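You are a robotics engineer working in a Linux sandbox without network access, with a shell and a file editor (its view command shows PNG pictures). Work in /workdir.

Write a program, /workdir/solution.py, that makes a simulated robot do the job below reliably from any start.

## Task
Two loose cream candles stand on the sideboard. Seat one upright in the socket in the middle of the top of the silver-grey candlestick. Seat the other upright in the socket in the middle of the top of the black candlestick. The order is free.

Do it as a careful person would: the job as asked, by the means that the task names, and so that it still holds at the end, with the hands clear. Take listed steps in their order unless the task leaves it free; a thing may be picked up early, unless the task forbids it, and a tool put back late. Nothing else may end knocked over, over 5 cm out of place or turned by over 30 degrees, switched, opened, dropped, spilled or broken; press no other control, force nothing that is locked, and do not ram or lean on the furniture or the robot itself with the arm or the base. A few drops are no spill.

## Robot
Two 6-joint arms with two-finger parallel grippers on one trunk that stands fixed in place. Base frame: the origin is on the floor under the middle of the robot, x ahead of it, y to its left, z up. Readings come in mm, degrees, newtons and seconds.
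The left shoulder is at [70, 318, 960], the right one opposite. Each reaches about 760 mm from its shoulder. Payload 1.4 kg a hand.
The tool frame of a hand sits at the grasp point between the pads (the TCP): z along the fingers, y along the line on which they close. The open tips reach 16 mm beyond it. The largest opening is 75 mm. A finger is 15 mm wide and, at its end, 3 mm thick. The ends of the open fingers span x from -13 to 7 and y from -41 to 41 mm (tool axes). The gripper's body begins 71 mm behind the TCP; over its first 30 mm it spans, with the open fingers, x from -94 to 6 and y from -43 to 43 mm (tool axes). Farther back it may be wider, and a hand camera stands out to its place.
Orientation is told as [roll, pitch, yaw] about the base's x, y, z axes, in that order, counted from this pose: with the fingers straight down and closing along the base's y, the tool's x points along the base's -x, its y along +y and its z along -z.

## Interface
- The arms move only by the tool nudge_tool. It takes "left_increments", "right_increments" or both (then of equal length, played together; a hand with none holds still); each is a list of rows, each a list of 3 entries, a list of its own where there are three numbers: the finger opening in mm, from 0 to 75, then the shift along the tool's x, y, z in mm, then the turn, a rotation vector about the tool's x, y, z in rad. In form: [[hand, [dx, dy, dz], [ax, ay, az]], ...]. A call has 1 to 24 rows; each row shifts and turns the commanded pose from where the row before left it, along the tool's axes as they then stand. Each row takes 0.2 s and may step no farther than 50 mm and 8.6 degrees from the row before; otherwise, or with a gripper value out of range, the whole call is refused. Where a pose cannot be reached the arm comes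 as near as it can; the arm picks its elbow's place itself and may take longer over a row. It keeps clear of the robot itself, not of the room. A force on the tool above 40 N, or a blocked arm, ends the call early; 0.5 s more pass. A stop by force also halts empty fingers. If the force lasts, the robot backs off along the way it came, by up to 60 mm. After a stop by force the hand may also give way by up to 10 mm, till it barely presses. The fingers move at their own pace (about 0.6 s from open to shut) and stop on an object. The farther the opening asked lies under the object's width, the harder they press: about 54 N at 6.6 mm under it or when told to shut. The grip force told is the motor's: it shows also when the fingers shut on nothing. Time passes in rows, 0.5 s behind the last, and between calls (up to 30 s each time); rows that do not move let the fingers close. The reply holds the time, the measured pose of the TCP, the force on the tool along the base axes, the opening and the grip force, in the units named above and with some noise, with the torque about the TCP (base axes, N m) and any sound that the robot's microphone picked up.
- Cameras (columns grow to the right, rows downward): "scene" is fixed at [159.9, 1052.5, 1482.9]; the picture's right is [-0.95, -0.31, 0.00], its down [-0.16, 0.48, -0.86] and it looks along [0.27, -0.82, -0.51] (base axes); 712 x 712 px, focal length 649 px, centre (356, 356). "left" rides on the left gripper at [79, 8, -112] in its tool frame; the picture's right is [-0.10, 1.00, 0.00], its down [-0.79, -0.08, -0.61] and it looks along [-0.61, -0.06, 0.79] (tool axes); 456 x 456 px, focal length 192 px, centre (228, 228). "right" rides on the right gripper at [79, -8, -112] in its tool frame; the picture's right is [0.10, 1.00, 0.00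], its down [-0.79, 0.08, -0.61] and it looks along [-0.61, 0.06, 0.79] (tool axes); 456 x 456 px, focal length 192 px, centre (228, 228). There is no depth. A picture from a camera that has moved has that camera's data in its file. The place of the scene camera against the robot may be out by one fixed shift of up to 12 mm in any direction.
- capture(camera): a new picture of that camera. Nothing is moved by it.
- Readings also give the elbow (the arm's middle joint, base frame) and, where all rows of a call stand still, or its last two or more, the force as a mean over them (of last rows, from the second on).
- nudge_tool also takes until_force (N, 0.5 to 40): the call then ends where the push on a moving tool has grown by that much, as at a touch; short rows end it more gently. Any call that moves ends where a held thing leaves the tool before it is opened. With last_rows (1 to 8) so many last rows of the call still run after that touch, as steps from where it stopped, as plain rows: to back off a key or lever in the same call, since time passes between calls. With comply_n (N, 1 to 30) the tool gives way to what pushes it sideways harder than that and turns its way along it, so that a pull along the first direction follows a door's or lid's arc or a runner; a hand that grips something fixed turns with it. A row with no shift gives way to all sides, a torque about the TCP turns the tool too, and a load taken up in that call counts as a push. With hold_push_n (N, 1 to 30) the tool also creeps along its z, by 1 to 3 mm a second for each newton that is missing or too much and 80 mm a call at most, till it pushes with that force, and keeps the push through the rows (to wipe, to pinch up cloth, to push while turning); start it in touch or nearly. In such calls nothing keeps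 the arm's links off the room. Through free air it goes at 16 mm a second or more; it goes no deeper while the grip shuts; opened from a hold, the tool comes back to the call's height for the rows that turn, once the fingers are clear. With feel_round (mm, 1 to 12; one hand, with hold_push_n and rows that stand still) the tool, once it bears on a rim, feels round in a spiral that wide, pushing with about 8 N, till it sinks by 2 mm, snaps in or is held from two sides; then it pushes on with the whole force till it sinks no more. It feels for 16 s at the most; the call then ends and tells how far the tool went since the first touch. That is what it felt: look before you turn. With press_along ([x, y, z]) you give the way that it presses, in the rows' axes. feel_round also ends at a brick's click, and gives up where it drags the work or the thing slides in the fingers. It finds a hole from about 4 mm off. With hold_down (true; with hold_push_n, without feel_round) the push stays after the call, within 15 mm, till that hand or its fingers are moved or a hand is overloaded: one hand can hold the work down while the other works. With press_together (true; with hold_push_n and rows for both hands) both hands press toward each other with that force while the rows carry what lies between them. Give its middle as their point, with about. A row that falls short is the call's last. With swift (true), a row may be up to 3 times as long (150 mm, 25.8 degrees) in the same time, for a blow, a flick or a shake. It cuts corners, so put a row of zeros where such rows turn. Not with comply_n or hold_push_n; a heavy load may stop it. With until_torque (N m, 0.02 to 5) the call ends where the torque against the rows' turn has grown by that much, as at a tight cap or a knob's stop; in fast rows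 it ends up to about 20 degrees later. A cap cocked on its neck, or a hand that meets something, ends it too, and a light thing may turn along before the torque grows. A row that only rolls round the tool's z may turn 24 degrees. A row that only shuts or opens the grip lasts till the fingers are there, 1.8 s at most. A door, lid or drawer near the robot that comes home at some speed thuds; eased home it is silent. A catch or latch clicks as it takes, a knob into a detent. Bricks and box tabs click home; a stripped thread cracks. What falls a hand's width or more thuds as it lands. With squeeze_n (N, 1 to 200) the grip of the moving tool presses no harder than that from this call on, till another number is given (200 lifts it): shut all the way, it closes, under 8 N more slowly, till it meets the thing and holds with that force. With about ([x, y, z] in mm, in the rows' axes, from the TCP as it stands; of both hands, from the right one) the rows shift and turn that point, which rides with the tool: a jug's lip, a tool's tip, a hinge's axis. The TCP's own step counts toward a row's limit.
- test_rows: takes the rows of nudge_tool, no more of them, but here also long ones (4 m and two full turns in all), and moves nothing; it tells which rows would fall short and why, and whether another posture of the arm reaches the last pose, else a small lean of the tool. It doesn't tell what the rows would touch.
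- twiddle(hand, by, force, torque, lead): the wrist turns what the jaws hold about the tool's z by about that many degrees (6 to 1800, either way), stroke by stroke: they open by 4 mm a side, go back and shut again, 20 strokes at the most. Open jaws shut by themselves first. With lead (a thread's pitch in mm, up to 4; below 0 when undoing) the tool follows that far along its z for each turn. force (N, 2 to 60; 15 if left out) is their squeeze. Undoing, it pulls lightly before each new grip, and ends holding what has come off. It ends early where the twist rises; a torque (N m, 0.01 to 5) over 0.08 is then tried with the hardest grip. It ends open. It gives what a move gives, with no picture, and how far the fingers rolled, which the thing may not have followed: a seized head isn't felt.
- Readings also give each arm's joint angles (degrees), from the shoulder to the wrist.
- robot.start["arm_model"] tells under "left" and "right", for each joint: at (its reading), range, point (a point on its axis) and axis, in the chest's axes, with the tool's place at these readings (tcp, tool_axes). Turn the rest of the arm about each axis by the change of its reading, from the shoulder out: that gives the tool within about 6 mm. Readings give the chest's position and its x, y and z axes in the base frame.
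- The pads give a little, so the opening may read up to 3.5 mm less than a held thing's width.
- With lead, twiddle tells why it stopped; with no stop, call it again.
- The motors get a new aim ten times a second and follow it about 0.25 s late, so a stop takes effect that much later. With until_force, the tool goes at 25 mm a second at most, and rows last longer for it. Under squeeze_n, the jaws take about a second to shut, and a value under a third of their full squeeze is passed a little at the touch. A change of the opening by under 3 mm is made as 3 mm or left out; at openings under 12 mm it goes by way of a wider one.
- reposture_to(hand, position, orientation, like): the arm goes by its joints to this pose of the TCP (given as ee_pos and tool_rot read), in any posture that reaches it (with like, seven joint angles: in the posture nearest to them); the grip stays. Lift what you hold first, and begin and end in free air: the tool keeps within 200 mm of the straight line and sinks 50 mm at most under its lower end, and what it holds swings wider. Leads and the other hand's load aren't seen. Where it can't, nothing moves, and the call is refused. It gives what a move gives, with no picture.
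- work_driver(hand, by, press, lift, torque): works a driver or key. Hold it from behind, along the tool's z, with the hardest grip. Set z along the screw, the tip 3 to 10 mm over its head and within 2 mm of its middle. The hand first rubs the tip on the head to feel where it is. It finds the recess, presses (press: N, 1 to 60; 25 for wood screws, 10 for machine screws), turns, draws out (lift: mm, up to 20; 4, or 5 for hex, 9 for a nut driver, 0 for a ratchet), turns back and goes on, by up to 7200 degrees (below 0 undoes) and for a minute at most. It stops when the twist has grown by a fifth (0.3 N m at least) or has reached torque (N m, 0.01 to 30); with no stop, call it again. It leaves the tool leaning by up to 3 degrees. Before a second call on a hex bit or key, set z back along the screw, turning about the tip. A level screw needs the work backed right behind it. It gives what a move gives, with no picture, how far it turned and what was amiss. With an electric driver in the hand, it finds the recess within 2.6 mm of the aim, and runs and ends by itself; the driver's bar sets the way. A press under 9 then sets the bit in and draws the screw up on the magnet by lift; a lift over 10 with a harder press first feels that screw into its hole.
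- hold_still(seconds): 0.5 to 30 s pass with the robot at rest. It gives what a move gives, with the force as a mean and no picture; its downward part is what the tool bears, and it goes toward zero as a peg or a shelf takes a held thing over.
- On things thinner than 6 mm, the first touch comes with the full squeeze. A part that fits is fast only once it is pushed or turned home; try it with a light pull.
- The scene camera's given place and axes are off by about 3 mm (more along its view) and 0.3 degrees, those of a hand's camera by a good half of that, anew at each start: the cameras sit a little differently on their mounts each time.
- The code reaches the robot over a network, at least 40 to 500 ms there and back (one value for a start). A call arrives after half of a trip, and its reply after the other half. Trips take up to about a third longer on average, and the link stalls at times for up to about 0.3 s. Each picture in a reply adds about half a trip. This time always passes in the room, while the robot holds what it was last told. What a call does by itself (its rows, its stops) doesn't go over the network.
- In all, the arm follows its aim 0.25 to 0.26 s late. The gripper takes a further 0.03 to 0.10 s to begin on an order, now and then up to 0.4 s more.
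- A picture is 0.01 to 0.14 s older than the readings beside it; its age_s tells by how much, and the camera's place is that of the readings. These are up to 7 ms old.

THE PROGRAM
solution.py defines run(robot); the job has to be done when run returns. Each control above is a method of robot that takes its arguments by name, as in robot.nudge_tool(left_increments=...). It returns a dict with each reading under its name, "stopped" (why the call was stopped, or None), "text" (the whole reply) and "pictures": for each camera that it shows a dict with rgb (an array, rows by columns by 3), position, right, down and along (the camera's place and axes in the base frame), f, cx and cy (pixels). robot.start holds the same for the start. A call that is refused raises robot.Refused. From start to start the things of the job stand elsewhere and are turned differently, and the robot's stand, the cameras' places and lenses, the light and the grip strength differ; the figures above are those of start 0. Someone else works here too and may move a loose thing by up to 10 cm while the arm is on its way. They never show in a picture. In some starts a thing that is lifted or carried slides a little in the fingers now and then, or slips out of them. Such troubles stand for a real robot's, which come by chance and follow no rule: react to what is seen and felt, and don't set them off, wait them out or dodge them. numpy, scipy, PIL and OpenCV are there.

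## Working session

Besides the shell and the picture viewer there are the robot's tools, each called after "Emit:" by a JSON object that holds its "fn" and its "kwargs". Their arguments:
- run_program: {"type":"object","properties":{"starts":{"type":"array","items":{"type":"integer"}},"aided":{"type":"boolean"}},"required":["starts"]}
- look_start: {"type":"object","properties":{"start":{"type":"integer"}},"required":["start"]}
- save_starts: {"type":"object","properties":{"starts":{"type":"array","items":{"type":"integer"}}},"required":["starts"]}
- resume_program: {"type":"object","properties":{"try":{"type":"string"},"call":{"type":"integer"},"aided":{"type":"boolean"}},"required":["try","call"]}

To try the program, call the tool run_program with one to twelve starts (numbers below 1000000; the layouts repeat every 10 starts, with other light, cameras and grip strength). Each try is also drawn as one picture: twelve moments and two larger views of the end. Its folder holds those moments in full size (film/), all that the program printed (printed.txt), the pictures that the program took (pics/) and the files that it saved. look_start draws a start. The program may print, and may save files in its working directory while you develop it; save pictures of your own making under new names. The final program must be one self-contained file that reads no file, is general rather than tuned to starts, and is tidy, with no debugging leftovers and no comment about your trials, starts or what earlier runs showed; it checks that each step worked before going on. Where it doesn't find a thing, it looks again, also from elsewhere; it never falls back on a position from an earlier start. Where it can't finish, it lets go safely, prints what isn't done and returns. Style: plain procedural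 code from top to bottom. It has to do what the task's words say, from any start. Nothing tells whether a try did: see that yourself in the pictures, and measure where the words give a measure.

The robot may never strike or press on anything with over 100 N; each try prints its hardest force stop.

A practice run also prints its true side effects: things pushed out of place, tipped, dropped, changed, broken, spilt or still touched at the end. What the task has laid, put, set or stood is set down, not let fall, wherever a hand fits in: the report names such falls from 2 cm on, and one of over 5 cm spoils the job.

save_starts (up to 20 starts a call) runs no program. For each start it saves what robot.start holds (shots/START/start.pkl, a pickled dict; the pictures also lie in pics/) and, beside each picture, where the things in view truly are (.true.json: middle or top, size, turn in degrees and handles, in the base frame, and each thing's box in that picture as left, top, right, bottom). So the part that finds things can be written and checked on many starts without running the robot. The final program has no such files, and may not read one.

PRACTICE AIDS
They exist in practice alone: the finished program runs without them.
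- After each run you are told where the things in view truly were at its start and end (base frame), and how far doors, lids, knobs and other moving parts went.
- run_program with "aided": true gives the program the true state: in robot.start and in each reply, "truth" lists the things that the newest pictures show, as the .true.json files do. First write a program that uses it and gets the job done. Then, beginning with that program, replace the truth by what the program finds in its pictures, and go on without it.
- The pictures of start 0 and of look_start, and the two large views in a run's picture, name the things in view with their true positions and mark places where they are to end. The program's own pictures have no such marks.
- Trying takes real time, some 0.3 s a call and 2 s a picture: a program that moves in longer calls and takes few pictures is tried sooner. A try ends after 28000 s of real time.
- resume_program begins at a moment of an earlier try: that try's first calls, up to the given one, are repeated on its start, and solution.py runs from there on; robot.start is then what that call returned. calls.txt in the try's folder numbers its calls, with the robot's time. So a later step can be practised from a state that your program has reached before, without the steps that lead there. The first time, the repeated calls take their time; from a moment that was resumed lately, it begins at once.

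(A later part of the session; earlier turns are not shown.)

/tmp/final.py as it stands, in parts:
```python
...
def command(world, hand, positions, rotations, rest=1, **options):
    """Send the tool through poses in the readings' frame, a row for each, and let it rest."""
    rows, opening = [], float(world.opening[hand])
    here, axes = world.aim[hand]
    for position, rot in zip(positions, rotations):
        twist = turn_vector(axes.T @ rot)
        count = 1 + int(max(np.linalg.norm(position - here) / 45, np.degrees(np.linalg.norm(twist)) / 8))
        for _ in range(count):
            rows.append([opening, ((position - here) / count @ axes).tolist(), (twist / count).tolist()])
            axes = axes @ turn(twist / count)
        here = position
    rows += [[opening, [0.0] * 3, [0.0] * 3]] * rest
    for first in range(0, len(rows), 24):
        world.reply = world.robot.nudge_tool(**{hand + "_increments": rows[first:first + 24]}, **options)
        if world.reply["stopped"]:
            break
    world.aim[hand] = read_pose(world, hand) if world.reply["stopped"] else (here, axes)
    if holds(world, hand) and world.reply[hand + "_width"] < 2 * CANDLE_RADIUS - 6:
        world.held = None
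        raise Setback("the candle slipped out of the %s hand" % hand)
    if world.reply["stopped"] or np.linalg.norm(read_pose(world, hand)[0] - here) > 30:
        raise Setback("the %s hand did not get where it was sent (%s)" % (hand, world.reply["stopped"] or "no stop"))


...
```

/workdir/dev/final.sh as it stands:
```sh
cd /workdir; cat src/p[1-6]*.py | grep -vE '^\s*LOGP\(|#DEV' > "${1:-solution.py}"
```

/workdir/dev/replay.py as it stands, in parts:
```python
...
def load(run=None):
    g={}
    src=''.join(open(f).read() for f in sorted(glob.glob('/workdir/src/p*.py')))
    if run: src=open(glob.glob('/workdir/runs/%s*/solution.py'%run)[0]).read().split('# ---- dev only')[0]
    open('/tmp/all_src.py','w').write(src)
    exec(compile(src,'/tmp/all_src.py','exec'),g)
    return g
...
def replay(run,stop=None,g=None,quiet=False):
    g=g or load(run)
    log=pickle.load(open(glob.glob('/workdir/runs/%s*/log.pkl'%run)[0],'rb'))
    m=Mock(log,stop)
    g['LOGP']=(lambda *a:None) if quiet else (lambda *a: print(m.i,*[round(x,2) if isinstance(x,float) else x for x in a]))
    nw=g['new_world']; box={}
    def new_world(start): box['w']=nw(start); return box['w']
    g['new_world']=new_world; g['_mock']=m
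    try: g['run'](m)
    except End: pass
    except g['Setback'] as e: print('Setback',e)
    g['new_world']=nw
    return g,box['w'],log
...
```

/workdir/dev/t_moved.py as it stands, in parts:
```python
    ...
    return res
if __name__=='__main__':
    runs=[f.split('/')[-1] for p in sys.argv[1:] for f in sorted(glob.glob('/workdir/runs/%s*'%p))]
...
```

```bash
cd /workdir && export OMP_NUM_THREADS=1 && cat > dev/t_same.py <<'E'
"""Offline: does a file send the same commands as a logged run did?"""
import sys,glob,pickle,numpy as np,warnings,time
warnings.simplefilter('error')
from multiprocessing import Pool
class Robot:
    class Refused(Exception): pass
    def __init__(s,log): s.log=log; s.i=1; s.start=log[0][2]; s.worst=0
    def __getattr__(s,name):
        def call(**k):
            n,kk,r=s.log[s.i]; assert n==name and set(k)==set(kk),(s.i,n,name)
            for key in k:
                if 'increments' in key:
                    f=lambda rows:np.array([[a,*b,*np.multiply(c,100)] for a,b,c in rows]); s.worst=max(s.worst,np.abs(f(k[key])-f(kk[key])).max())
            s.i+=1; return r
        return call
def one(f):
    g={}; exec(compile(open(sys.argv[1]).read(),sys.argv[1],'exec'),g); r=Robot(pickle.load(open(f,'rb'))); t=time.process_time()
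    try: g['run'](r); e=''
    except Exception as x: e=repr(x)
    return f.split('/')[-2],r.i,len(r.log),round(float(r.worst),5),round(time.process_time()-t),e
if __name__=='__main__':
    with Pool(2) as p:
        for x in p.map(one,sorted(glob.glob('/workdir/runs/%s*/log.pkl'%sys.argv[2])),1): print(*x)
E
python3 dev/t_same.py /tmp/final.py 022
```

```text
022_start10051 101 101 0.0 9 
022_start11157 105 105 0.0 9 
022_start1142 104 104 0.0 9 
022_start12258 116 116 0.0 9 
022_start2243 103 103 0.0 9 
022_start3344 99 99 0.0 8 
022_start4445 118 118 0.0 9 
022_start5546 97 97 0.0 9 
022_start6647 103 103 0.0 10 
022_start7748 97 97 0.0 8 
022_start8849 101 101 0.0 9 
022_start9950 106 106 0.0 9 Exception ignored in: <_io.FileIO name='/tmp/final.py' mode='rb' closefd=True>
Traceback (most recent call last):
  File "/workdir/dev/t_same.py", line 17, in one
Exception ignored in: <_io.FileIO name='/tmp/final.py' mode='rb' closefd=True>
Traceback (most recent call last):
  File "/workdir/dev/t_same.py", line 17, in one
    g={}; exec(compile(open(sys.argv[1]).read(),sys.argv[1],'exec'),g); r=Robot(pickle.load(open(f,'rb'))); t=time.process_time()
ResourceWarning: unclosed file <_io.TextIOWrapper name='/tmp/final.py' mode='r' encoding='UTF-8'>
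    g={}; exec(compile(open(sys.argv[1]).read(),sys.argv[1],'exec'),g); r=Robot(pickle.load(open(f,'rb'))); t=time.process_time()
ResourceWarning: unclosed file <_io.TextIOWrapper name='/tmp/final.py' mode='r' encoding='UTF-8'>
Exception ignored in: <_io.FileIO name='/workdir/runs/022_start10051/log.pkl' mode='rb' closefd=True>
Traceback (most recent call last):
  File "/workdir/dev/t_same.py", line 17, in one
    g={}; exec(compile(open(sys.argv[1]).read(),sys.argv[1],'exec'),g); r=Robot(pickle.load(open(f,'rb'))); t=time.process_time()
ResourceWarning: unclosed file <_io.BufferedReader name='/workdir/runs/022_start10051/log.pkl'>
Exception ignored in: <_io.FileIO name='/workdir/runs/022_start11157/log.pkl' mode='rb' closefd=True>
Traceback (most recent call last):
  File "/workdir/dev/t_same.py", line 17, in one
    g={}; exec(compile(open(sys.argv[1]).read(),sys.argv[1],'exec'),g); r=Robot(pickle.load(open(f,'rb'))); t=time.process_time()
ResourceWarning: unclosed file <_io.BufferedReader name='/workdir/runs/022_start11157/log.pkl'>
Exception ignored in: <_io.FileIO name='/tmp/final.py' mode='rb' closefd=True>
Traceback (most recent call last):
  File "/workdir/dev/t_same.py", line 17, in one
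    g={}; exec(compile(open(sys.argv[1]).read(),sys.argv[1],'exec'),g); r=Robot(pickle.load(open(f,'rb'))); t=time.process_time()
ResourceWarning: unclosed file <_io.TextIOWrapper name='/tmp/final.py' mode='r' encoding='UTF-8'>
Exception ignored in: <_io.FileIO name='/workdir/runs/022_start1142/log.pkl' mode='rb' closefd=True>
Traceback (most recent call last):
  File "/workdir/dev/t_same.py", line 17, in one
    g={}; exec(compile(open(sys.argv[1]).read(),sys.argv[1],'exec'),g); r=Robot(pickle.load(open(f,'rb'))); t=time.process_time()
ResourceWarning: unclosed file <_io.BufferedReader name='/workdir/runs/022_start1142/log.pkl'>
Exception ignored in: <_io.FileIO name='/tmp/final.py' mode='rb' closefd=True>
Traceback (most recent call last):
  File "/workdir/dev/t_same.py", line 17, in one
    g={}; exec(compile(open(sys.argv[1]).read(),sys.argv[1],'exec'),g); r=Robot(pickle.load(open(f,'rb'))); t=time.process_time()
ResourceWarning: unclosed file <_io.TextIOWrapper name='/tmp/final.py' mode='r' encoding='UTF-8'>
Exception ignored in: <_io.FileIO name='/workdir/runs/022_start12258/log.pkl' mode='rb' closefd=True>
Traceback (most recent call last):
  File "/workdir/dev/t_same.py", line 17, in one
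    g={}; exec(compile(open(sys.argv[1]).read(),sys.argv[1],'exec'),g); r=Robot(pickle.load(open(f,'rb'))); t=time.process_time()
ResourceWarning: unclosed file <_io.BufferedReader name='/workdir/runs/022_start12258/log.pkl'>
Exception ignored in: <_io.FileIO name='/tmp/final.py' mode='rb' closefd=True>
Traceback (most recent call last):
  File "/workdir/dev/t_same.py", line 17, in one
    g={}; exec(compile(open(sys.argv[1]).read(),sys.argv[1],'exec'),g); r=Robot(pickle.load(open(f,'rb'))); t=time.process_time()
ResourceWarning: unclosed file <_io.TextIOWrapper name='/tmp/final.py' mode='r' encoding='UTF-8'>
Exception ignored in: <_io.FileIO name='/workdir/runs/022_start2243/log.pkl' mode='rb' closefd=True>
Traceback (most recent call last):
  File "/workdir/dev/t_same.py", line 17, in one
    g={}; exec(compile(open(sys.argv[1]).read(),sys.argv[1],'exec'),g); r=Robot(pickle.load(open(f,'rb'))); t=time.process_time()
ResourceWarning: unclosed file <_io.BufferedReader name='/workdir/runs/022_start2243/log.pkl'>
Exception ignored in: <_io.FileIO name='/tmp/final.py' mode='rb' closefd=True>
Traceback (most recent call last):
  File "/workdir/dev/t_same.py", line 17, in one
    g={}; exec(compile(open(sys.argv[1]).read(),sys.argv[1],'exec'),g); r=Robot(pickle.load(open(f,'rb'))); t=time.process_time()
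ResourceWarning: unclosed file <_io.TextIOWrapper name='/tmp/final.py' mode='r' encoding='UTF-8'>
Exception ignored in: <_io.FileIO name='/workdir/runs/022_start3344/log.pkl' mode='rb' closefd=True>
Traceback (most recent call last):
  File "/workdir/dev/t_same.py", line 17, in one
    g={}; exec(compile(open(sys.argv[1]).read(),sys.argv[1],'exec'),g); r=Robot(pickle.load(open(f,'rb'))); t=time.process_time()
ResourceWarning: unclosed file <_io.BufferedReader name='/workdir/runs/022_start3344/log.pkl'>
Exception ignored in: <_io.FileIO name='/tmp/final.py' mode='rb' closefd=True>
Traceback (most recent call last):
  File "/workdir/dev/t_same.py", line 17, in one
    g={}; exec(compile(open(sys.argv[1]).read(),sys.argv[1],'exec'),g); r=Robot(pickle.load(open(f,'rb'))); t=time.process_time()
ResourceWarning: unclosed file <_io.TextIOWrapper name='/tmp/final.py' mode='r' encoding='UTF-8'>
Exception ignored in: <_io.FileIO name='/workdir/runs/022_start4445/log.pkl' mode='rb' closefd=True>
Traceback (most recent call last):
  File "/workdir/dev/t_same.py", line 17, in one
    g={}; exec(compile(open(sys.argv[1]).read(),sys.argv[1],'exec'),g); r=Robot(pickle.load(open(f,'rb'))); t=time.process_time()
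ResourceWarning: unclosed file <_io.BufferedReader name='/workdir/runs/022_start4445/log.pkl'>
Exception ignored in: <_io.FileIO name='/tmp/final.py' mode='rb' closefd=True>
Traceback (most recent call last):
  File "/workdir/dev/t_same.py", line 17, in one
    g={}; exec(compile(open(sys.argv[1]).read(),sys.argv[1],'exec'),g); r=Robot(pickle.load(open(f,'rb'))); t=time.process_time()
ResourceWarning: unclosed file <_io.TextIOWrapper name='/tmp/final.py' mode='r' encoding='UTF-8'>
Exception ignored in: <_io.FileIO name='/workdir/runs/022_start5546/log.pkl' mode='rb' closefd=True>
Traceback (most recent call last):
  File "/workdir/dev/t_same.py", line 17, in one
    g={}; exec(compile(open(sys.argv[1]).read(),sys.argv[1],'exec'),g); r=Robot(pickle.load(open(f,'rb'))); t=time.process_time()
ResourceWarning: unclosed file <_io.BufferedReader name='/workdir/runs/022_start5546/log.pkl'>
Exception ignored in: <_io.FileIO name='/tmp/final.py' mode='rb' closefd=True>
Traceback (most recent call last):
  File "/workdir/dev/t_same.py", line 17, in one
    g={}; exec(compile(open(sys.argv[1]).read(),sys.argv[1],'exec'),g); r=Robot(pickle.load(open(f,'rb'))); t=time.process_time()
ResourceWarning: unclosed file <_io.TextIOWrapper name='/tmp/final.py' mode='r' encoding='UTF-8'>
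Exception ignored in: <_io.FileIO name='/workdir/runs/022_start6647/log.pkl' mode='rb' closefd=True>
Traceback (most recent call last):
  File "/workdir/dev/t_same.py", line 17, in one
    g={}; exec(compile(open(sys.argv[1]).read(),sys.argv[1],'exec'),g); r=Robot(pickle.load(open(f,'rb'))); t=time.process_time()
ResourceWarning: unclosed file <_io.BufferedReader name='/workdir/runs/022_start6647/log.pkl'>
Exception ignored in: <_io.FileIO name='/tmp/final.py' mode='rb' closefd=True>
Traceback (most recent call last):
  File "/workdir/dev/t_same.py", line 17, in one
    g={}; exec(compile(open(sys.argv[1]).read(),sys.argv[1],'exec'),g); r=Robot(pickle.load(open(f,'rb'))); t=time.process_time()
ResourceWarning: unclosed file <_io.TextIOWrapper name='/tmp/final.py' mode='r' encoding='UTF-8'>
Exception ignored in: <_io.FileIO name='/workdir/runs/022_start7748/log.pkl' mode='rb' closefd=True>
Traceback (most recent call last):
  File "/workdir/dev/t_same.py", line 17, in one
    g={}; exec(compile(open(sys.argv[1]).read(),sys.argv[1],'exec'),g); r=Robot(pickle.load(open(f,'rb'))); t=time.process_time()
ResourceWarning: unclosed file <_io.BufferedReader name='/workdir/runs/022_start7748/log.pkl'>
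Exception ignored in: <_io.FileIO name='/tmp/final.py' mode='rb' closefd=True>
Traceback (most recent call last):
  File "/workdir/dev/t_same.py", line 17, in one
    g={}; exec(compile(open(sys.argv[1]).read(),sys.argv[1],'exec'),g); r=Robot(pickle.load(open(f,'rb'))); t=time.process_time()
ResourceWarning: unclosed file <_io.TextIOWrapper name='/tmp/final.py' mode='r' encoding='UTF-8'>
Exception ignored in: <_io.FileIO name='/workdir/runs/022_start8849/log.pkl' mode='rb' closefd=True>
Traceback (most recent call last):
  File "/workdir/dev/t_same.py", line 17, in one
    g={}; exec(compile(open(sys.argv[1]).read(),sys.argv[1],'exec'),g); r=Robot(pickle.load(open(f,'rb'))); t=time.process_time()
ResourceWarning: unclosed file <_io.BufferedReader name='/workdir/runs/022_start8849/log.pkl'>
Exception ignored in: <_io.FileIO name='/tmp/final.py' mode='rb' closefd=True>
Traceback (most recent call last):
  File "/workdir/dev/t_same.py", line 17, in one
    g={}; exec(compile(open(sys.argv[1]).read(),sys.argv[1],'exec'),g); r=Robot(pickle.load(open(f,'rb'))); t=time.process_time()
ResourceWarning: unclosed file <_io.TextIOWrapper name='/tmp/final.py' mode='r' encoding='UTF-8'>
Exception ignored in: <_io.FileIO name='/workdir/runs/022_start9950/log.pkl' mode='rb' closefd=True>
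Traceback (most recent call last):
  File "/workdir/dev/t_same.py", line 17, in one
    g={}; exec(compile(open(sys.argv[1]).read(),sys.argv[1],'exec'),g); r=Robot(pickle.load(open(f,'rb'))); t=time.process_time()
ResourceWarning: unclosed file <_io.BufferedReader name='/workdir/runs/022_start9950/log.pkl'>
```

```bash
cd /workdir && sh dev/final.sh && wc -l solution.py && grep -n -i -E "LOGP|#DEV|pickle|truth|open\(|trial|start [0-9]|debug" solution.py; sed -n 1,420p solution.py
```

```text
1299 solution.py
"""Seat two loose candles upright in the silver-grey and the black candlestick.

The hand cameras find the things by fitting their outlines, and the same fits
tell how far each joint truly is from its reading.  A candle is taken from the
side, brought over a socket, hooked into it with a slight lean, straightened
and lowered.  Lengths are in mm, angles in degrees unless they are vectors.
"""
import itertools
from types import SimpleNamespace

import cv2
import numpy as np
from scipy.spatial.transform import Rotation

UP = np.array([0.0, 0.0, 1.0])
HANDS = ("left", "right")
SIDE = {"left": 1, "right": -1}
JOINTS = [0, 1, 3, 4, 5, 6]  # of the seven readings, those of the joints that move
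FINGERS_DOWN = np.diag([-1.0, 1.0, -1.0])

TOP_Z = 880.0  # first guess of the sideboard's height; the pictures refine it
CANDLE_RADIUS = 10.0
CANDLE_LENGTH = 75.0
SOCKET_DEPTH = 16.0
HEIGHT = {"candle": CANDLE_LENGTH, "silver": 136.0, "black": 186.0}


def candlestick_profile(height):
    """Radius and height of the corners of a candlestick, from the foot to the bore."""
    floor = height - SOCKET_DEPTH
    return np.array([(34.8, 0), (24.8, 12.6), (7.05, 20.1), (12.55, floor / 2), (6.25, floor - 20.4),
                     (17.8, floor), (13.4, floor + 0.001), (13.4, height), (10.4, height + 0.001)])


PROFILE = {"candle": np.array([(CANDLE_RADIUS, 0), (CANDLE_RADIUS, CANDLE_LENGTH)]),
           "silver": candlestick_profile(HEIGHT["silver"]),
           "black": candlestick_profile(HEIGHT["black"])}
NAME = {"candle": "candle", "silver": "silver-grey candlestick", "black": "black candlestick"}
BRIGHTER_THAN_TOP = {"candle": 1, "silver": 0, "black": -1}


# ---------------------------------------------------------------- geometry

def unit(v):
    return v / (np.linalg.norm(v, axis=-1, keepdims=True) + 1e-12)


def turn(vector):
    """Rotation matrices of rotation vectors."""
    return Rotation.from_rotvec(vector).as_matrix()


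def turn_vector(matrix):
    return Rotation.from_matrix(matrix).as_rotvec()


def cross_matrix(v):
    return np.array([[0, -v[2], v[1]], [v[2], 0, -v[0]], [-v[1], v[0], 0]])


def orientation(roll_pitch_yaw):
    return Rotation.from_euler("xyz", roll_pitch_yaw, degrees=True).as_matrix() @ FINGERS_DOWN


def hand_axes(pitch, yaw):
    """Tool axes with the fingers raised by pitch from straight down, towards the heading yaw."""
    return orientation([0, -pitch, yaw])


def heading(yaw):
    return np.array([np.cos(np.radians(yaw)), np.sin(np.radians(yaw)), 0.0])


# ---------------------------------------------------------------- arm model

def read_arm_model(start, hand):
    """An arm's joints and tool in the base frame, and the span from its shoulder to its wrist."""
    model = start["arm_model"][hand]
    chest = np.array(start["chest position"], float)
    point = np.array(model["point"], float)[JOINTS] + chest
    u, _, v = np.linalg.svd(np.array(model["tool_axes"], float).T)
    return SimpleNamespace(at=np.radians(model["at"])[JOINTS], limits=np.radians(model["range"])[JOINTS],
                           point=point, axis=unit(np.array(model["axis"], float)[JOINTS]),
                           tcp=np.array(model["tcp"], float) + chest, axes=u @ v,
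                           span=np.linalg.norm(np.diff(point[1:4], axis=0), axis=1).sum())


def forward(arm, joints):
    """TCP, tool axes, joint points and joint axes for one or many sets of joint angles."""
    change = np.atleast_2d(joints) - arm.at
    rot, shift = np.tile(np.eye(3), (len(change), 1, 1)), np.zeros((len(change), 3))
    points, axes = [], []
    for j in range(6):
        points.append(rot @ arm.point[j] + shift)
        axes.append(rot @ arm.axis[j])
        rot = rot @ turn(change[:, j, None] * arm.axis[j])
        shift = points[j] - rot @ arm.point[j]
    result = rot @ arm.tcp + shift, rot @ arm.axes, np.stack(points, 1), np.stack(axes, 1)
    return result if np.ndim(joints) == 2 else tuple(part[0] for part in result)


def inverse(arm, positions, rotations):
    """Elbow-up joint angles for many poses, and by how much each pose is missed."""
    joints = np.tile(np.radians([0.0, 10, 90, 45, 90, 0]), (len(positions), 1))
    offset = positions - arm.point[0]
    joints[:, 0] = np.arctan2(offset[:, 1], offset[:, 0]) * arm.axis[0, 2]
    low, high = arm.limits[:, 0] + 0.03, arm.limits[:, 1] - 0.03
    low[2] = np.radians(18)
    for rounds_left in range(25, -1, -1):
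        tcp, rot, points, axes = forward(arm, joints)
        error = np.c_[positions - tcp, 200 * turn_vector(rotations @ rot.transpose(0, 2, 1))]
        if np.abs(error).max() < 0.005 or not rounds_left:
            break
        slope = np.concatenate([np.cross(axes, tcp[:, None] - points), 200 * axes], 2)
        pull = (slope @ error[..., None])[..., 0]
        slope[((joints <= low) & (pull < 0)) | ((joints >= high) & (pull > 0))] = 0
        damped = slope @ slope.transpose(0, 2, 1) + 9 * np.eye(6)
        step = np.linalg.solve(damped, slope @ error[..., None])[..., 0]
        joints = np.clip(joints + step / np.maximum(1, np.abs(step).max(1, keepdims=True) / 0.4), low, high)
    return joints, np.linalg.norm(error, axis=1)


# ---------------------------------------------------------------- outlines in pictures

# The soft shading on a candle can pass for its sides, but has less contrast than this where its foot should be.
LEAST_FOOTING = 6.0


def spun(radius_height, azimuth):
    """Points or directions of a profile, turned about its axis."""
    radius, height = radius_height[..., 0], radius_height[..., 1]
    return np.c_[radius * np.cos(azimuth), radius * np.sin(azimuth), height + 0 * azimuth]


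def outline(profile, distance, height, step, creases):
    """Visible edge points and tangents of a turned shape whose eye is at [distance, 0, height]."""
    eye = np.array([distance, 0, height])
    rise = np.diff(profile, axis=0)
    normals = unit(np.vstack([[0, -1], np.c_[rise[:, 1], -rise[:, 0]], [0, 1]]))
    parts = []
    for i, corner in enumerate(profile):
        lower, upper = normals[i], normals[i + 1]
        count = max(8, int(2 * np.pi * corner[0] / step))
        azimuth = (np.arange(count) + 0.5) / count * 2 * np.pi
        to_eye = np.c_[distance * np.cos(azimuth), np.full(count, height)] - corner
        below, above = to_eye @ lower > 0, to_eye @ upper > 0
        sharp = lower @ upper < 0.3 or i == len(profile) - 1
        convex = lower[0] * upper[1] - lower[1] * upper[0] >= 0
        ring = azimuth[((below ^ above) | (below & above & creases & sharp)) & convex]
        parts.append((spun(corner, ring), spun(np.array([1, 0]), ring + np.pi / 2), spun(lower + upper, ring)))
        if i + 1 < len(profile) and rise[i, 1] > 1:
            cosine = (corner[0] - upper[1] / upper[0] * (height - corner[1])) / distance
            count = max(2, int(np.linalg.norm(rise[i]) / step))
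            line = corner + (np.arange(count)[:, None] + 0.5) / count * rise[i]
            for sign in (1, -1) if abs(cosine) < 1 else ():
                side = np.full(count, sign * np.arccos(cosine))
                parts.append((spun(line, side), spun(rise[i], side), spun(upper, side)))
    points, tangents, outward = (np.vstack(part) for part in zip(*parts))
    ray = unit(eye - points)
    probe = points[:, None] + ray[:, None] * np.arange(1.5, 60, 1.5)[:, None]
    solid = np.interp(probe[..., 2], profile[:, 1], profile[:, 0], left=0, right=0)
    seen = (np.hypot(probe[..., 0], probe[..., 1]) > solid - 0.3).all(1)
    tangents = unit(tangents) * np.sign((np.cross(tangents, ray) * outward).sum(1, keepdims=True))
    return points[seen], tangents[seen]


def thing_axes(foot, axis):
    """Axes of turned things given in the camera's frame: x towards the camera, z along the thing."""
    towards = unit((foot * axis).sum(-1, keepdims=True) * axis - foot)
    axis = axis + 0 * towards
    return np.stack([towards, np.cross(axis, towards), axis], -2)


def pixels(view, points):
    return view.f * points[..., :2] / np.maximum(points[..., 2:], 5) + view.centre


def placed_outline(view, kind, foot, axis, spacing, creases=False):
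    """Outline points in the camera's frame, their pixels and their outward normals in the picture."""
    axes = thing_axes(foot, axis)
    eye = axes @ -foot
    scale = np.linalg.norm(foot + axis * HEIGHT[kind] / 2) / view.f
    points, tangents = outline(PROFILE[kind], eye[0], eye[2], spacing * scale, creases and scale < 1.3)
    points = foot + points @ axes
    return points, pixels(view, points), unit(np.cross(points, tangents @ axes)[:, :2])


def lookup(image, spots, outside):
    """Values of an image at the nearest pixels."""
    column, row = np.rint(spots[..., 0]).astype(int), np.rint(spots[..., 1]).astype(int)
    inside = (column >= 2) & (row >= 2) & (column < image.shape[1] - 2) & (row < image.shape[0] - 2)
    values = image[row * inside, column * inside]
    values[~inside] = outside
    return values


def paint_hull(mask, view, points, grow):
    """Mask the convex hull of points in the camera's frame, grown by some pixels."""
    points = points[points[:, 2] > 5]
    if len(points) > 2:
        hull = cv2.convexHull(np.rint(np.clip(pixels(view, points), -2000, 2000)).astype(np.int32))
        cv2.fillConvexPoly(mask, hull, 1)
        cv2.polylines(mask, [hull], True, 1, 2 * grow + 1)


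def paint_thing(mask, view, kind, foot, axis, grow=2):
    """Mask a turned thing, section by section."""
    circle = np.array([heading(a) for a in range(0, 360, 20)])
    axes = thing_axes(foot, axis)
    rings = [foot + (circle * radius + UP * height) @ axes for radius, height in PROFILE[kind]]
    for lower, upper in zip(rings, rings[1:]):
        paint_hull(mask, view, np.vstack([lower, upper]), grow)


def make_view(picture, hand, joints, tool, opening):
    """A hand camera's picture with its slopes and with the mask of the hand that is in it."""
    u, _, v = np.linalg.svd(np.array([picture["right"], picture["down"], picture["along"]], float).T)
    rgb = np.asarray(picture["rgb"], np.float32)
    grey = rgb.mean(2)
    soft = np.log(cv2.GaussianBlur(grey, (0, 0), 0.9) + 12)
    view = SimpleNamespace(hand=hand, joints=joints, place=np.array(picture["position"], float), axes=u @ v,
                           f=picture["f"], centre=np.array([picture["cx"], picture["cy"]]) - 0.5,
                           rgb=cv2.GaussianBlur(rgb, (0, 0), 0.5), slope=np.dstack(np.gradient(soft)[::-1]),
                           mask=np.zeros(grey.shape, np.uint8))
    view.grain = max(0.5, 1.5 * np.median(np.abs(grey - cv2.blur(grey, (3, 3)))))
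    half = opening / 2
    finger = np.array([(7, half + 1, 16), (-7, half + 1, 16), (7, half + 3, 16), (7, half + 1, -66),
                       (7, half + 27, -62), (-88, half + 27, -70), (-88, half + 5, -70)])
    body = np.array(list(itertools.product((-94, 8), (-45, 45), (-62, -105))), float)
    for part in finger, finger * [1, -1, 1], body:
        paint_hull(view.mask, view, (tool[0] + part @ tool[1].T - view.place) @ view.axes, 2)
    return view


def outline_scores(view, mask, kind, feet, axis, polarity):
    """How well the picture's edges follow the outline at each of many feet, 1 at best."""
    middle = np.median(feet, axis=0)
    eye = thing_axes(middle, axis) @ -middle
    points, tangents = outline(PROFILE[kind], max(eye[0], 60), eye[2], HEIGHT[kind] / 22, False)
    axes = thing_axes(feet, axis).astype(np.float32)
    points = feet[:, None].astype(np.float32) + points.astype(np.float32) @ axes
    normals = unit(np.cross(points, tangents.astype(np.float32) @ axes)[..., :2])
    field = np.dstack([view.slope * (mask == 0)[..., None], mask == 0]).astype(np.float32)
    found = lookup(field, pixels(view, points), 0)
    across = found[..., 0] * normals[..., 0] + found[..., 1] * normals[..., 1]
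    along = np.abs(found[..., 0] * normals[..., 1] - found[..., 1] * normals[..., 0])
    across = -polarity * across if polarity else np.abs(across)
    score = (across - along) / (np.hypot(across, along) + (0.04 if polarity else 0.015))
    return score.sum(1) / np.maximum(found[..., 2].sum(1), 0.7 * score.shape[1])


def nearest_edges(view, spots, normals, reach, polarity):
    """Distance along each normal to the edge next to it, and that edge's contrast."""
    steps = np.arange(-reach - 1, reach + 1.01, 0.25)
    sideways = normals[:, ::-1] * [1, -1]
    lines = 0
    for shift in (-1, 0, 1):
        grid = ((spots + shift * sideways)[:, None] + normals[:, None] * steps[:, None]).astype(np.float32)
        lines = lines + cv2.remap(view.rgb, grid[..., 0], grid[..., 1], cv2.INTER_CUBIC) / 3
    change = lines[:, 4:] - lines[:, :-4]
    contrast = np.maximum(0, -polarity * change.mean(2)) if polarity else np.sqrt((change ** 2).mean(2))
    before, here, after, steps = contrast[:, :-2], contrast[:, 1:-1], contrast[:, 2:], steps[3:-3]
    merit = np.sqrt(here) * ((here >= before) & (here > after)) * np.exp(-0.5 * (steps / reach) ** 2)
    best = np.arange(len(spots)), merit.argmax(1)
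    bend = np.minimum(before[best] - 2 * here[best] + after[best], -1e-6)
    offset = steps[best[1]] + np.clip(0.125 * (before[best] - after[best]) / bend, -0.25, 0.25)
    return offset, here[best] * (merit[best] > 0)


def fit_outline(view, mask, kind, foot, axis, prior, reaches, polarity=0):
    """Fit a thing's foot and axis, in the camera's frame, to the edges near its outline.

    prior is the information on a shift and a turn from the given pose.  The result has the
    share of the outline in sight, the share of that which lies on edges, the contrast at the
    foot, and the rows and residuals that say what this picture alone tells about the pose.
    """
    total = np.zeros(7)
    weights = np.zeros((7, 7))
    weights[:6, :6], weights[6, 6] = prior, 1 / 0.15 ** 2
    for reach in reaches:
        points, spots, normals = placed_outline(view, kind, foot, axis, 2.0, reach < 2.5)
        free = (lookup(mask, spots, 1) == 0) & (points[:, 2] > 20)
        if free.sum() < 12:
            return None
        points, spots, normals = points[free], spots[free], normals[free]
        offset, contrast = nearest_edges(view, spots, normals, reach, polarity if reach > 2.5 else 0)
        pull = np.c_[normals, -(normals * points[:, :2]).sum(1) / points[:, 2]] * view.f / points[:, 2:]
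        slope = np.c_[pull, np.cross(points - foot, pull), np.ones(len(pull))]
        trust = np.clip(contrast / (1.5 + view.grain) - 0.5, 0, 3) / 3 / 0.35 ** 2
        step, total[6] = np.zeros(7), 0
        for spread in np.array([1.0, 0.6, 0.4, 0.3]) * max(reach, 1.6):
            weight = trust / (1 + ((offset - slope @ step) / spread) ** 2) ** 2
            normal_matrix = slope.T @ (slope * weight[:, None])
            step = np.linalg.solve(normal_matrix + weights, slope.T @ (weight * offset) - weights @ total)
        total += step
        foot, axis = foot + step[:3], turn(step[3:6]) @ axis
    left = offset - slope[:, :6] @ step[:6]
    root = np.sqrt(weight)
    table = np.vstack([np.c_[slope[:, 6], slope[:, :6], left] * root[:, None], np.eye(8)[0] / 0.15])
    rows = np.linalg.qr(table, mode="r")[1:7, 1:]
    on_edge = (np.abs(left - step[6]) < 0.8) & (trust > 0.5)
    at_foot = (points - foot + step[:3]) @ axis < 0.3
    return SimpleNamespace(kind=kind, foot=foot, axis=axis, rows=rows[:, :6], residual=rows[:, 6], sight=free.mean(),
                           middle=points.mean(0), support=on_edge.mean(),
                           footing=np.median((contrast * on_edge)[at_foot]) if at_foot.sum() > 2 else np.inf)


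def try_other_distances(view, mask, fit, prior):
    """A fit may have caught only one end of its thing: try it nearer and farther, and keep the better one."""
    half = fit.axis * HEIGHT[fit.kind] / 2
    middle = fit.foot + half
    upward = unit(np.cross(middle, thing_axes(fit.foot, fit.axis)[1])) * np.linalg.norm(half)
    grid = np.mgrid[-0.18:0.181:0.012, -0.18:0.181:0.012].reshape(2, -1).T
    feet = (middle + grid[:, :1] * upward) * (1 + grid[:, 1:]) - half
    scores = outline_scores(view, mask, fit.kind, feet, fit.axis, 0)
    other = fit_outline(view, mask, fit.kind, feet[scores.argmax()], fit.axis, prior, (2, 1.5, 1.5))
    return other if other is not None and other.support > fit.support + 0.02 else fit


def pose_prior(shift, tilt):
    """Information on a pose that is known to within this shift and this tilt."""
    return np.diag([shift ** -2] * 3 + [np.radians(tilt) ** -2] * 3)


def fit_candle(view, mask, foot, axis, pivot, hinge, slide, across, swing):
    """Fit a candle that may have slid along its axis, shifted across it and swung about a hinge through a pivot."""
    modes = [np.r_[axis * slide, 0, 0, 0], np.radians(swing) * np.r_[np.cross(hinge, foot - pivot), hinge],
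             np.radians(across) * np.r_[0, 0, 0, np.cross(hinge, axis)]]
    prior = np.linalg.inv(sum(np.outer(mode, mode) for mode in modes) + np.linalg.inv(pose_prior(across, 0.1)))
    best = fit_outline(view, mask, "candle", foot, axis, prior, (4, 3, 2, 1.5, 1.5))
    shifts = slide * np.linspace(-3, 3, 61)[:, None]
    for aside, swung in (0, 0), (1.5, 0), (-1.5, 0), (0, 2), (0, -2):
        if best is None or best.support > 0.9:
            break
        spin = turn(swung * np.radians(swing) * hinge)
        feet = pivot + spin @ (foot - pivot) + aside * across * hinge + shifts * (spin @ axis)
        start = feet[outline_scores(view, mask, "candle", feet, spin @ axis, 0).argmax()]
        fit = fit_outline(view, mask, "candle", start, spin @ axis, prior, (4, 3, 2, 1.5, 1.5))
        if fit is not None and fit.support > best.support + 0.1:
            best = fit
    return best


def find_slide(view, mask, foot, axis):
    """The shift along its axis that puts the ends of a candle best on crisp edges."""
    shifts = np.arange(-26, 12, 0.25)
    points, _, normals = placed_outline(view, "candle", foot, axis, 1.0)
    heights = (points - foot) @ axis
    slope = view.slope * (mask == 0)[..., None]
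    scores = -0.01 * np.abs(shifts)
    for end, worth in (heights < 0.1, 0.5), (heights > CANDLE_LENGTH - 0.1, 1.0):
        found = lookup(slope, pixels(view, points[end] + shifts[:, None, None] * axis), 0)
        strength = np.abs((found * normals[end]).sum((1, 2))) / max(end.sum(), 1)
        scores += worth * strength / (strength + 0.03)
    return shifts[scores.argmax()]


def colour_at(view, mask, foot, axis, heights, sideways):
    """Median colour at some heights of a thing, on both sides of its axis; None where it is hidden."""
    side = thing_axes(foot, axis)[1] * sideways
    spots = pixels(view, np.array([foot + axis * h + side * s for h in heights for s in (1, -1)]))
    spots = spots[lookup(mask, spots, 1) == 0]
    return np.median(lookup(view.rgb, spots, 0), axis=0) + 2 if len(spots) else None


def has_colour(view, mask, fit):
    """Whether a fitted outline holds the colour of its kind, judged against the top beside it."""
    heights, within, beside = {"candle": ((8, 16, 24, 32, 40), 2, 24), "silver": ((2, 5, 8), 14, 48),
                               "black": ((40, 60, 80, 100, 120), 2, 48)}[fit.kind]
    inner = colour_at(view, mask, fit.foot, fit.axis, heights, within)
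    outer = colour_at(view, mask, fit.foot, fit.axis, (-12, -6, 0), beside)
    if inner is None or outer is None:
        return False
    ratio = inner / outer
    if fit.kind == "black":
        return ratio.mean() < 0.75
    return ratio.mean() > (1.4 if fit.kind == "candle" else 1.1) and ratio[2] > 0.6 * ratio[0]


# ---------------------------------------------------------------- what is known of arms and things
#
# One Kalman filter holds, for each hand, six joint offsets and the turn and shift of its camera
# on the mount; then the height of the sideboard's top; then x and y of each standing thing.

FIRST = {"left": 0, "right": 12}
TOP = 24


def new_world(robot):
    """All that the program knows, as it stands before the first look."""
    start = robot.start
    spread = np.r_[np.radians([1.0, 0.8, 0.8, 2.2, 2, 3]), np.radians([0.15] * 3), 1.5, 1.5, 3]
    sag, friction = np.radians([[-0.05, -0.05, -0.22, -0.12, -0.05, 0], [0.15, 0.62, 0.52, 0.5, 0.15, 0.2]])
    lag_cov = np.diag(np.r_[np.radians([0.15] * 6), 0.18 * friction] ** 2)
    world = SimpleNamespace(robot=robot, reply=start, things=[], plants=np.zeros((0, 4)), held=None, goal=None,
                            state=np.r_[np.zeros(TOP), TOP_Z], cov=np.diag(np.r_[spread, spread, 3.0] ** 2),
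                            last_joints={}, started=set())
    world.arm = {hand: read_arm_model(start, hand) for hand in HANDS}
    world.aim = {hand: read_pose(world, hand) for hand in HANDS}
    world.opening = {hand: start[hand + "_width"] for hand in HANDS}
    world.lag = {hand: SimpleNamespace(state=np.r_[sag, friction], cov=lag_cov.copy()) for hand in HANDS}
    return world


def read_pose(world, hand):
    return np.array(world.reply[hand + "_ee_pos"], float), orientation(world.reply[hand + "_tool_rot"])


def read_joints(world, hand):
    return np.radians(world.reply[hand + "_joint angles"])[JOINTS]


def joint_offsets(world, hand):
    return world.state[FIRST[hand]:FIRST[hand] + 6]


def true_camera(world, view, state=None):
    """True place and axes of a view's camera, and how they shift and turn with the filter's state."""
    state = world.state if state is None else state
    first = FIRST[view.hand]
```

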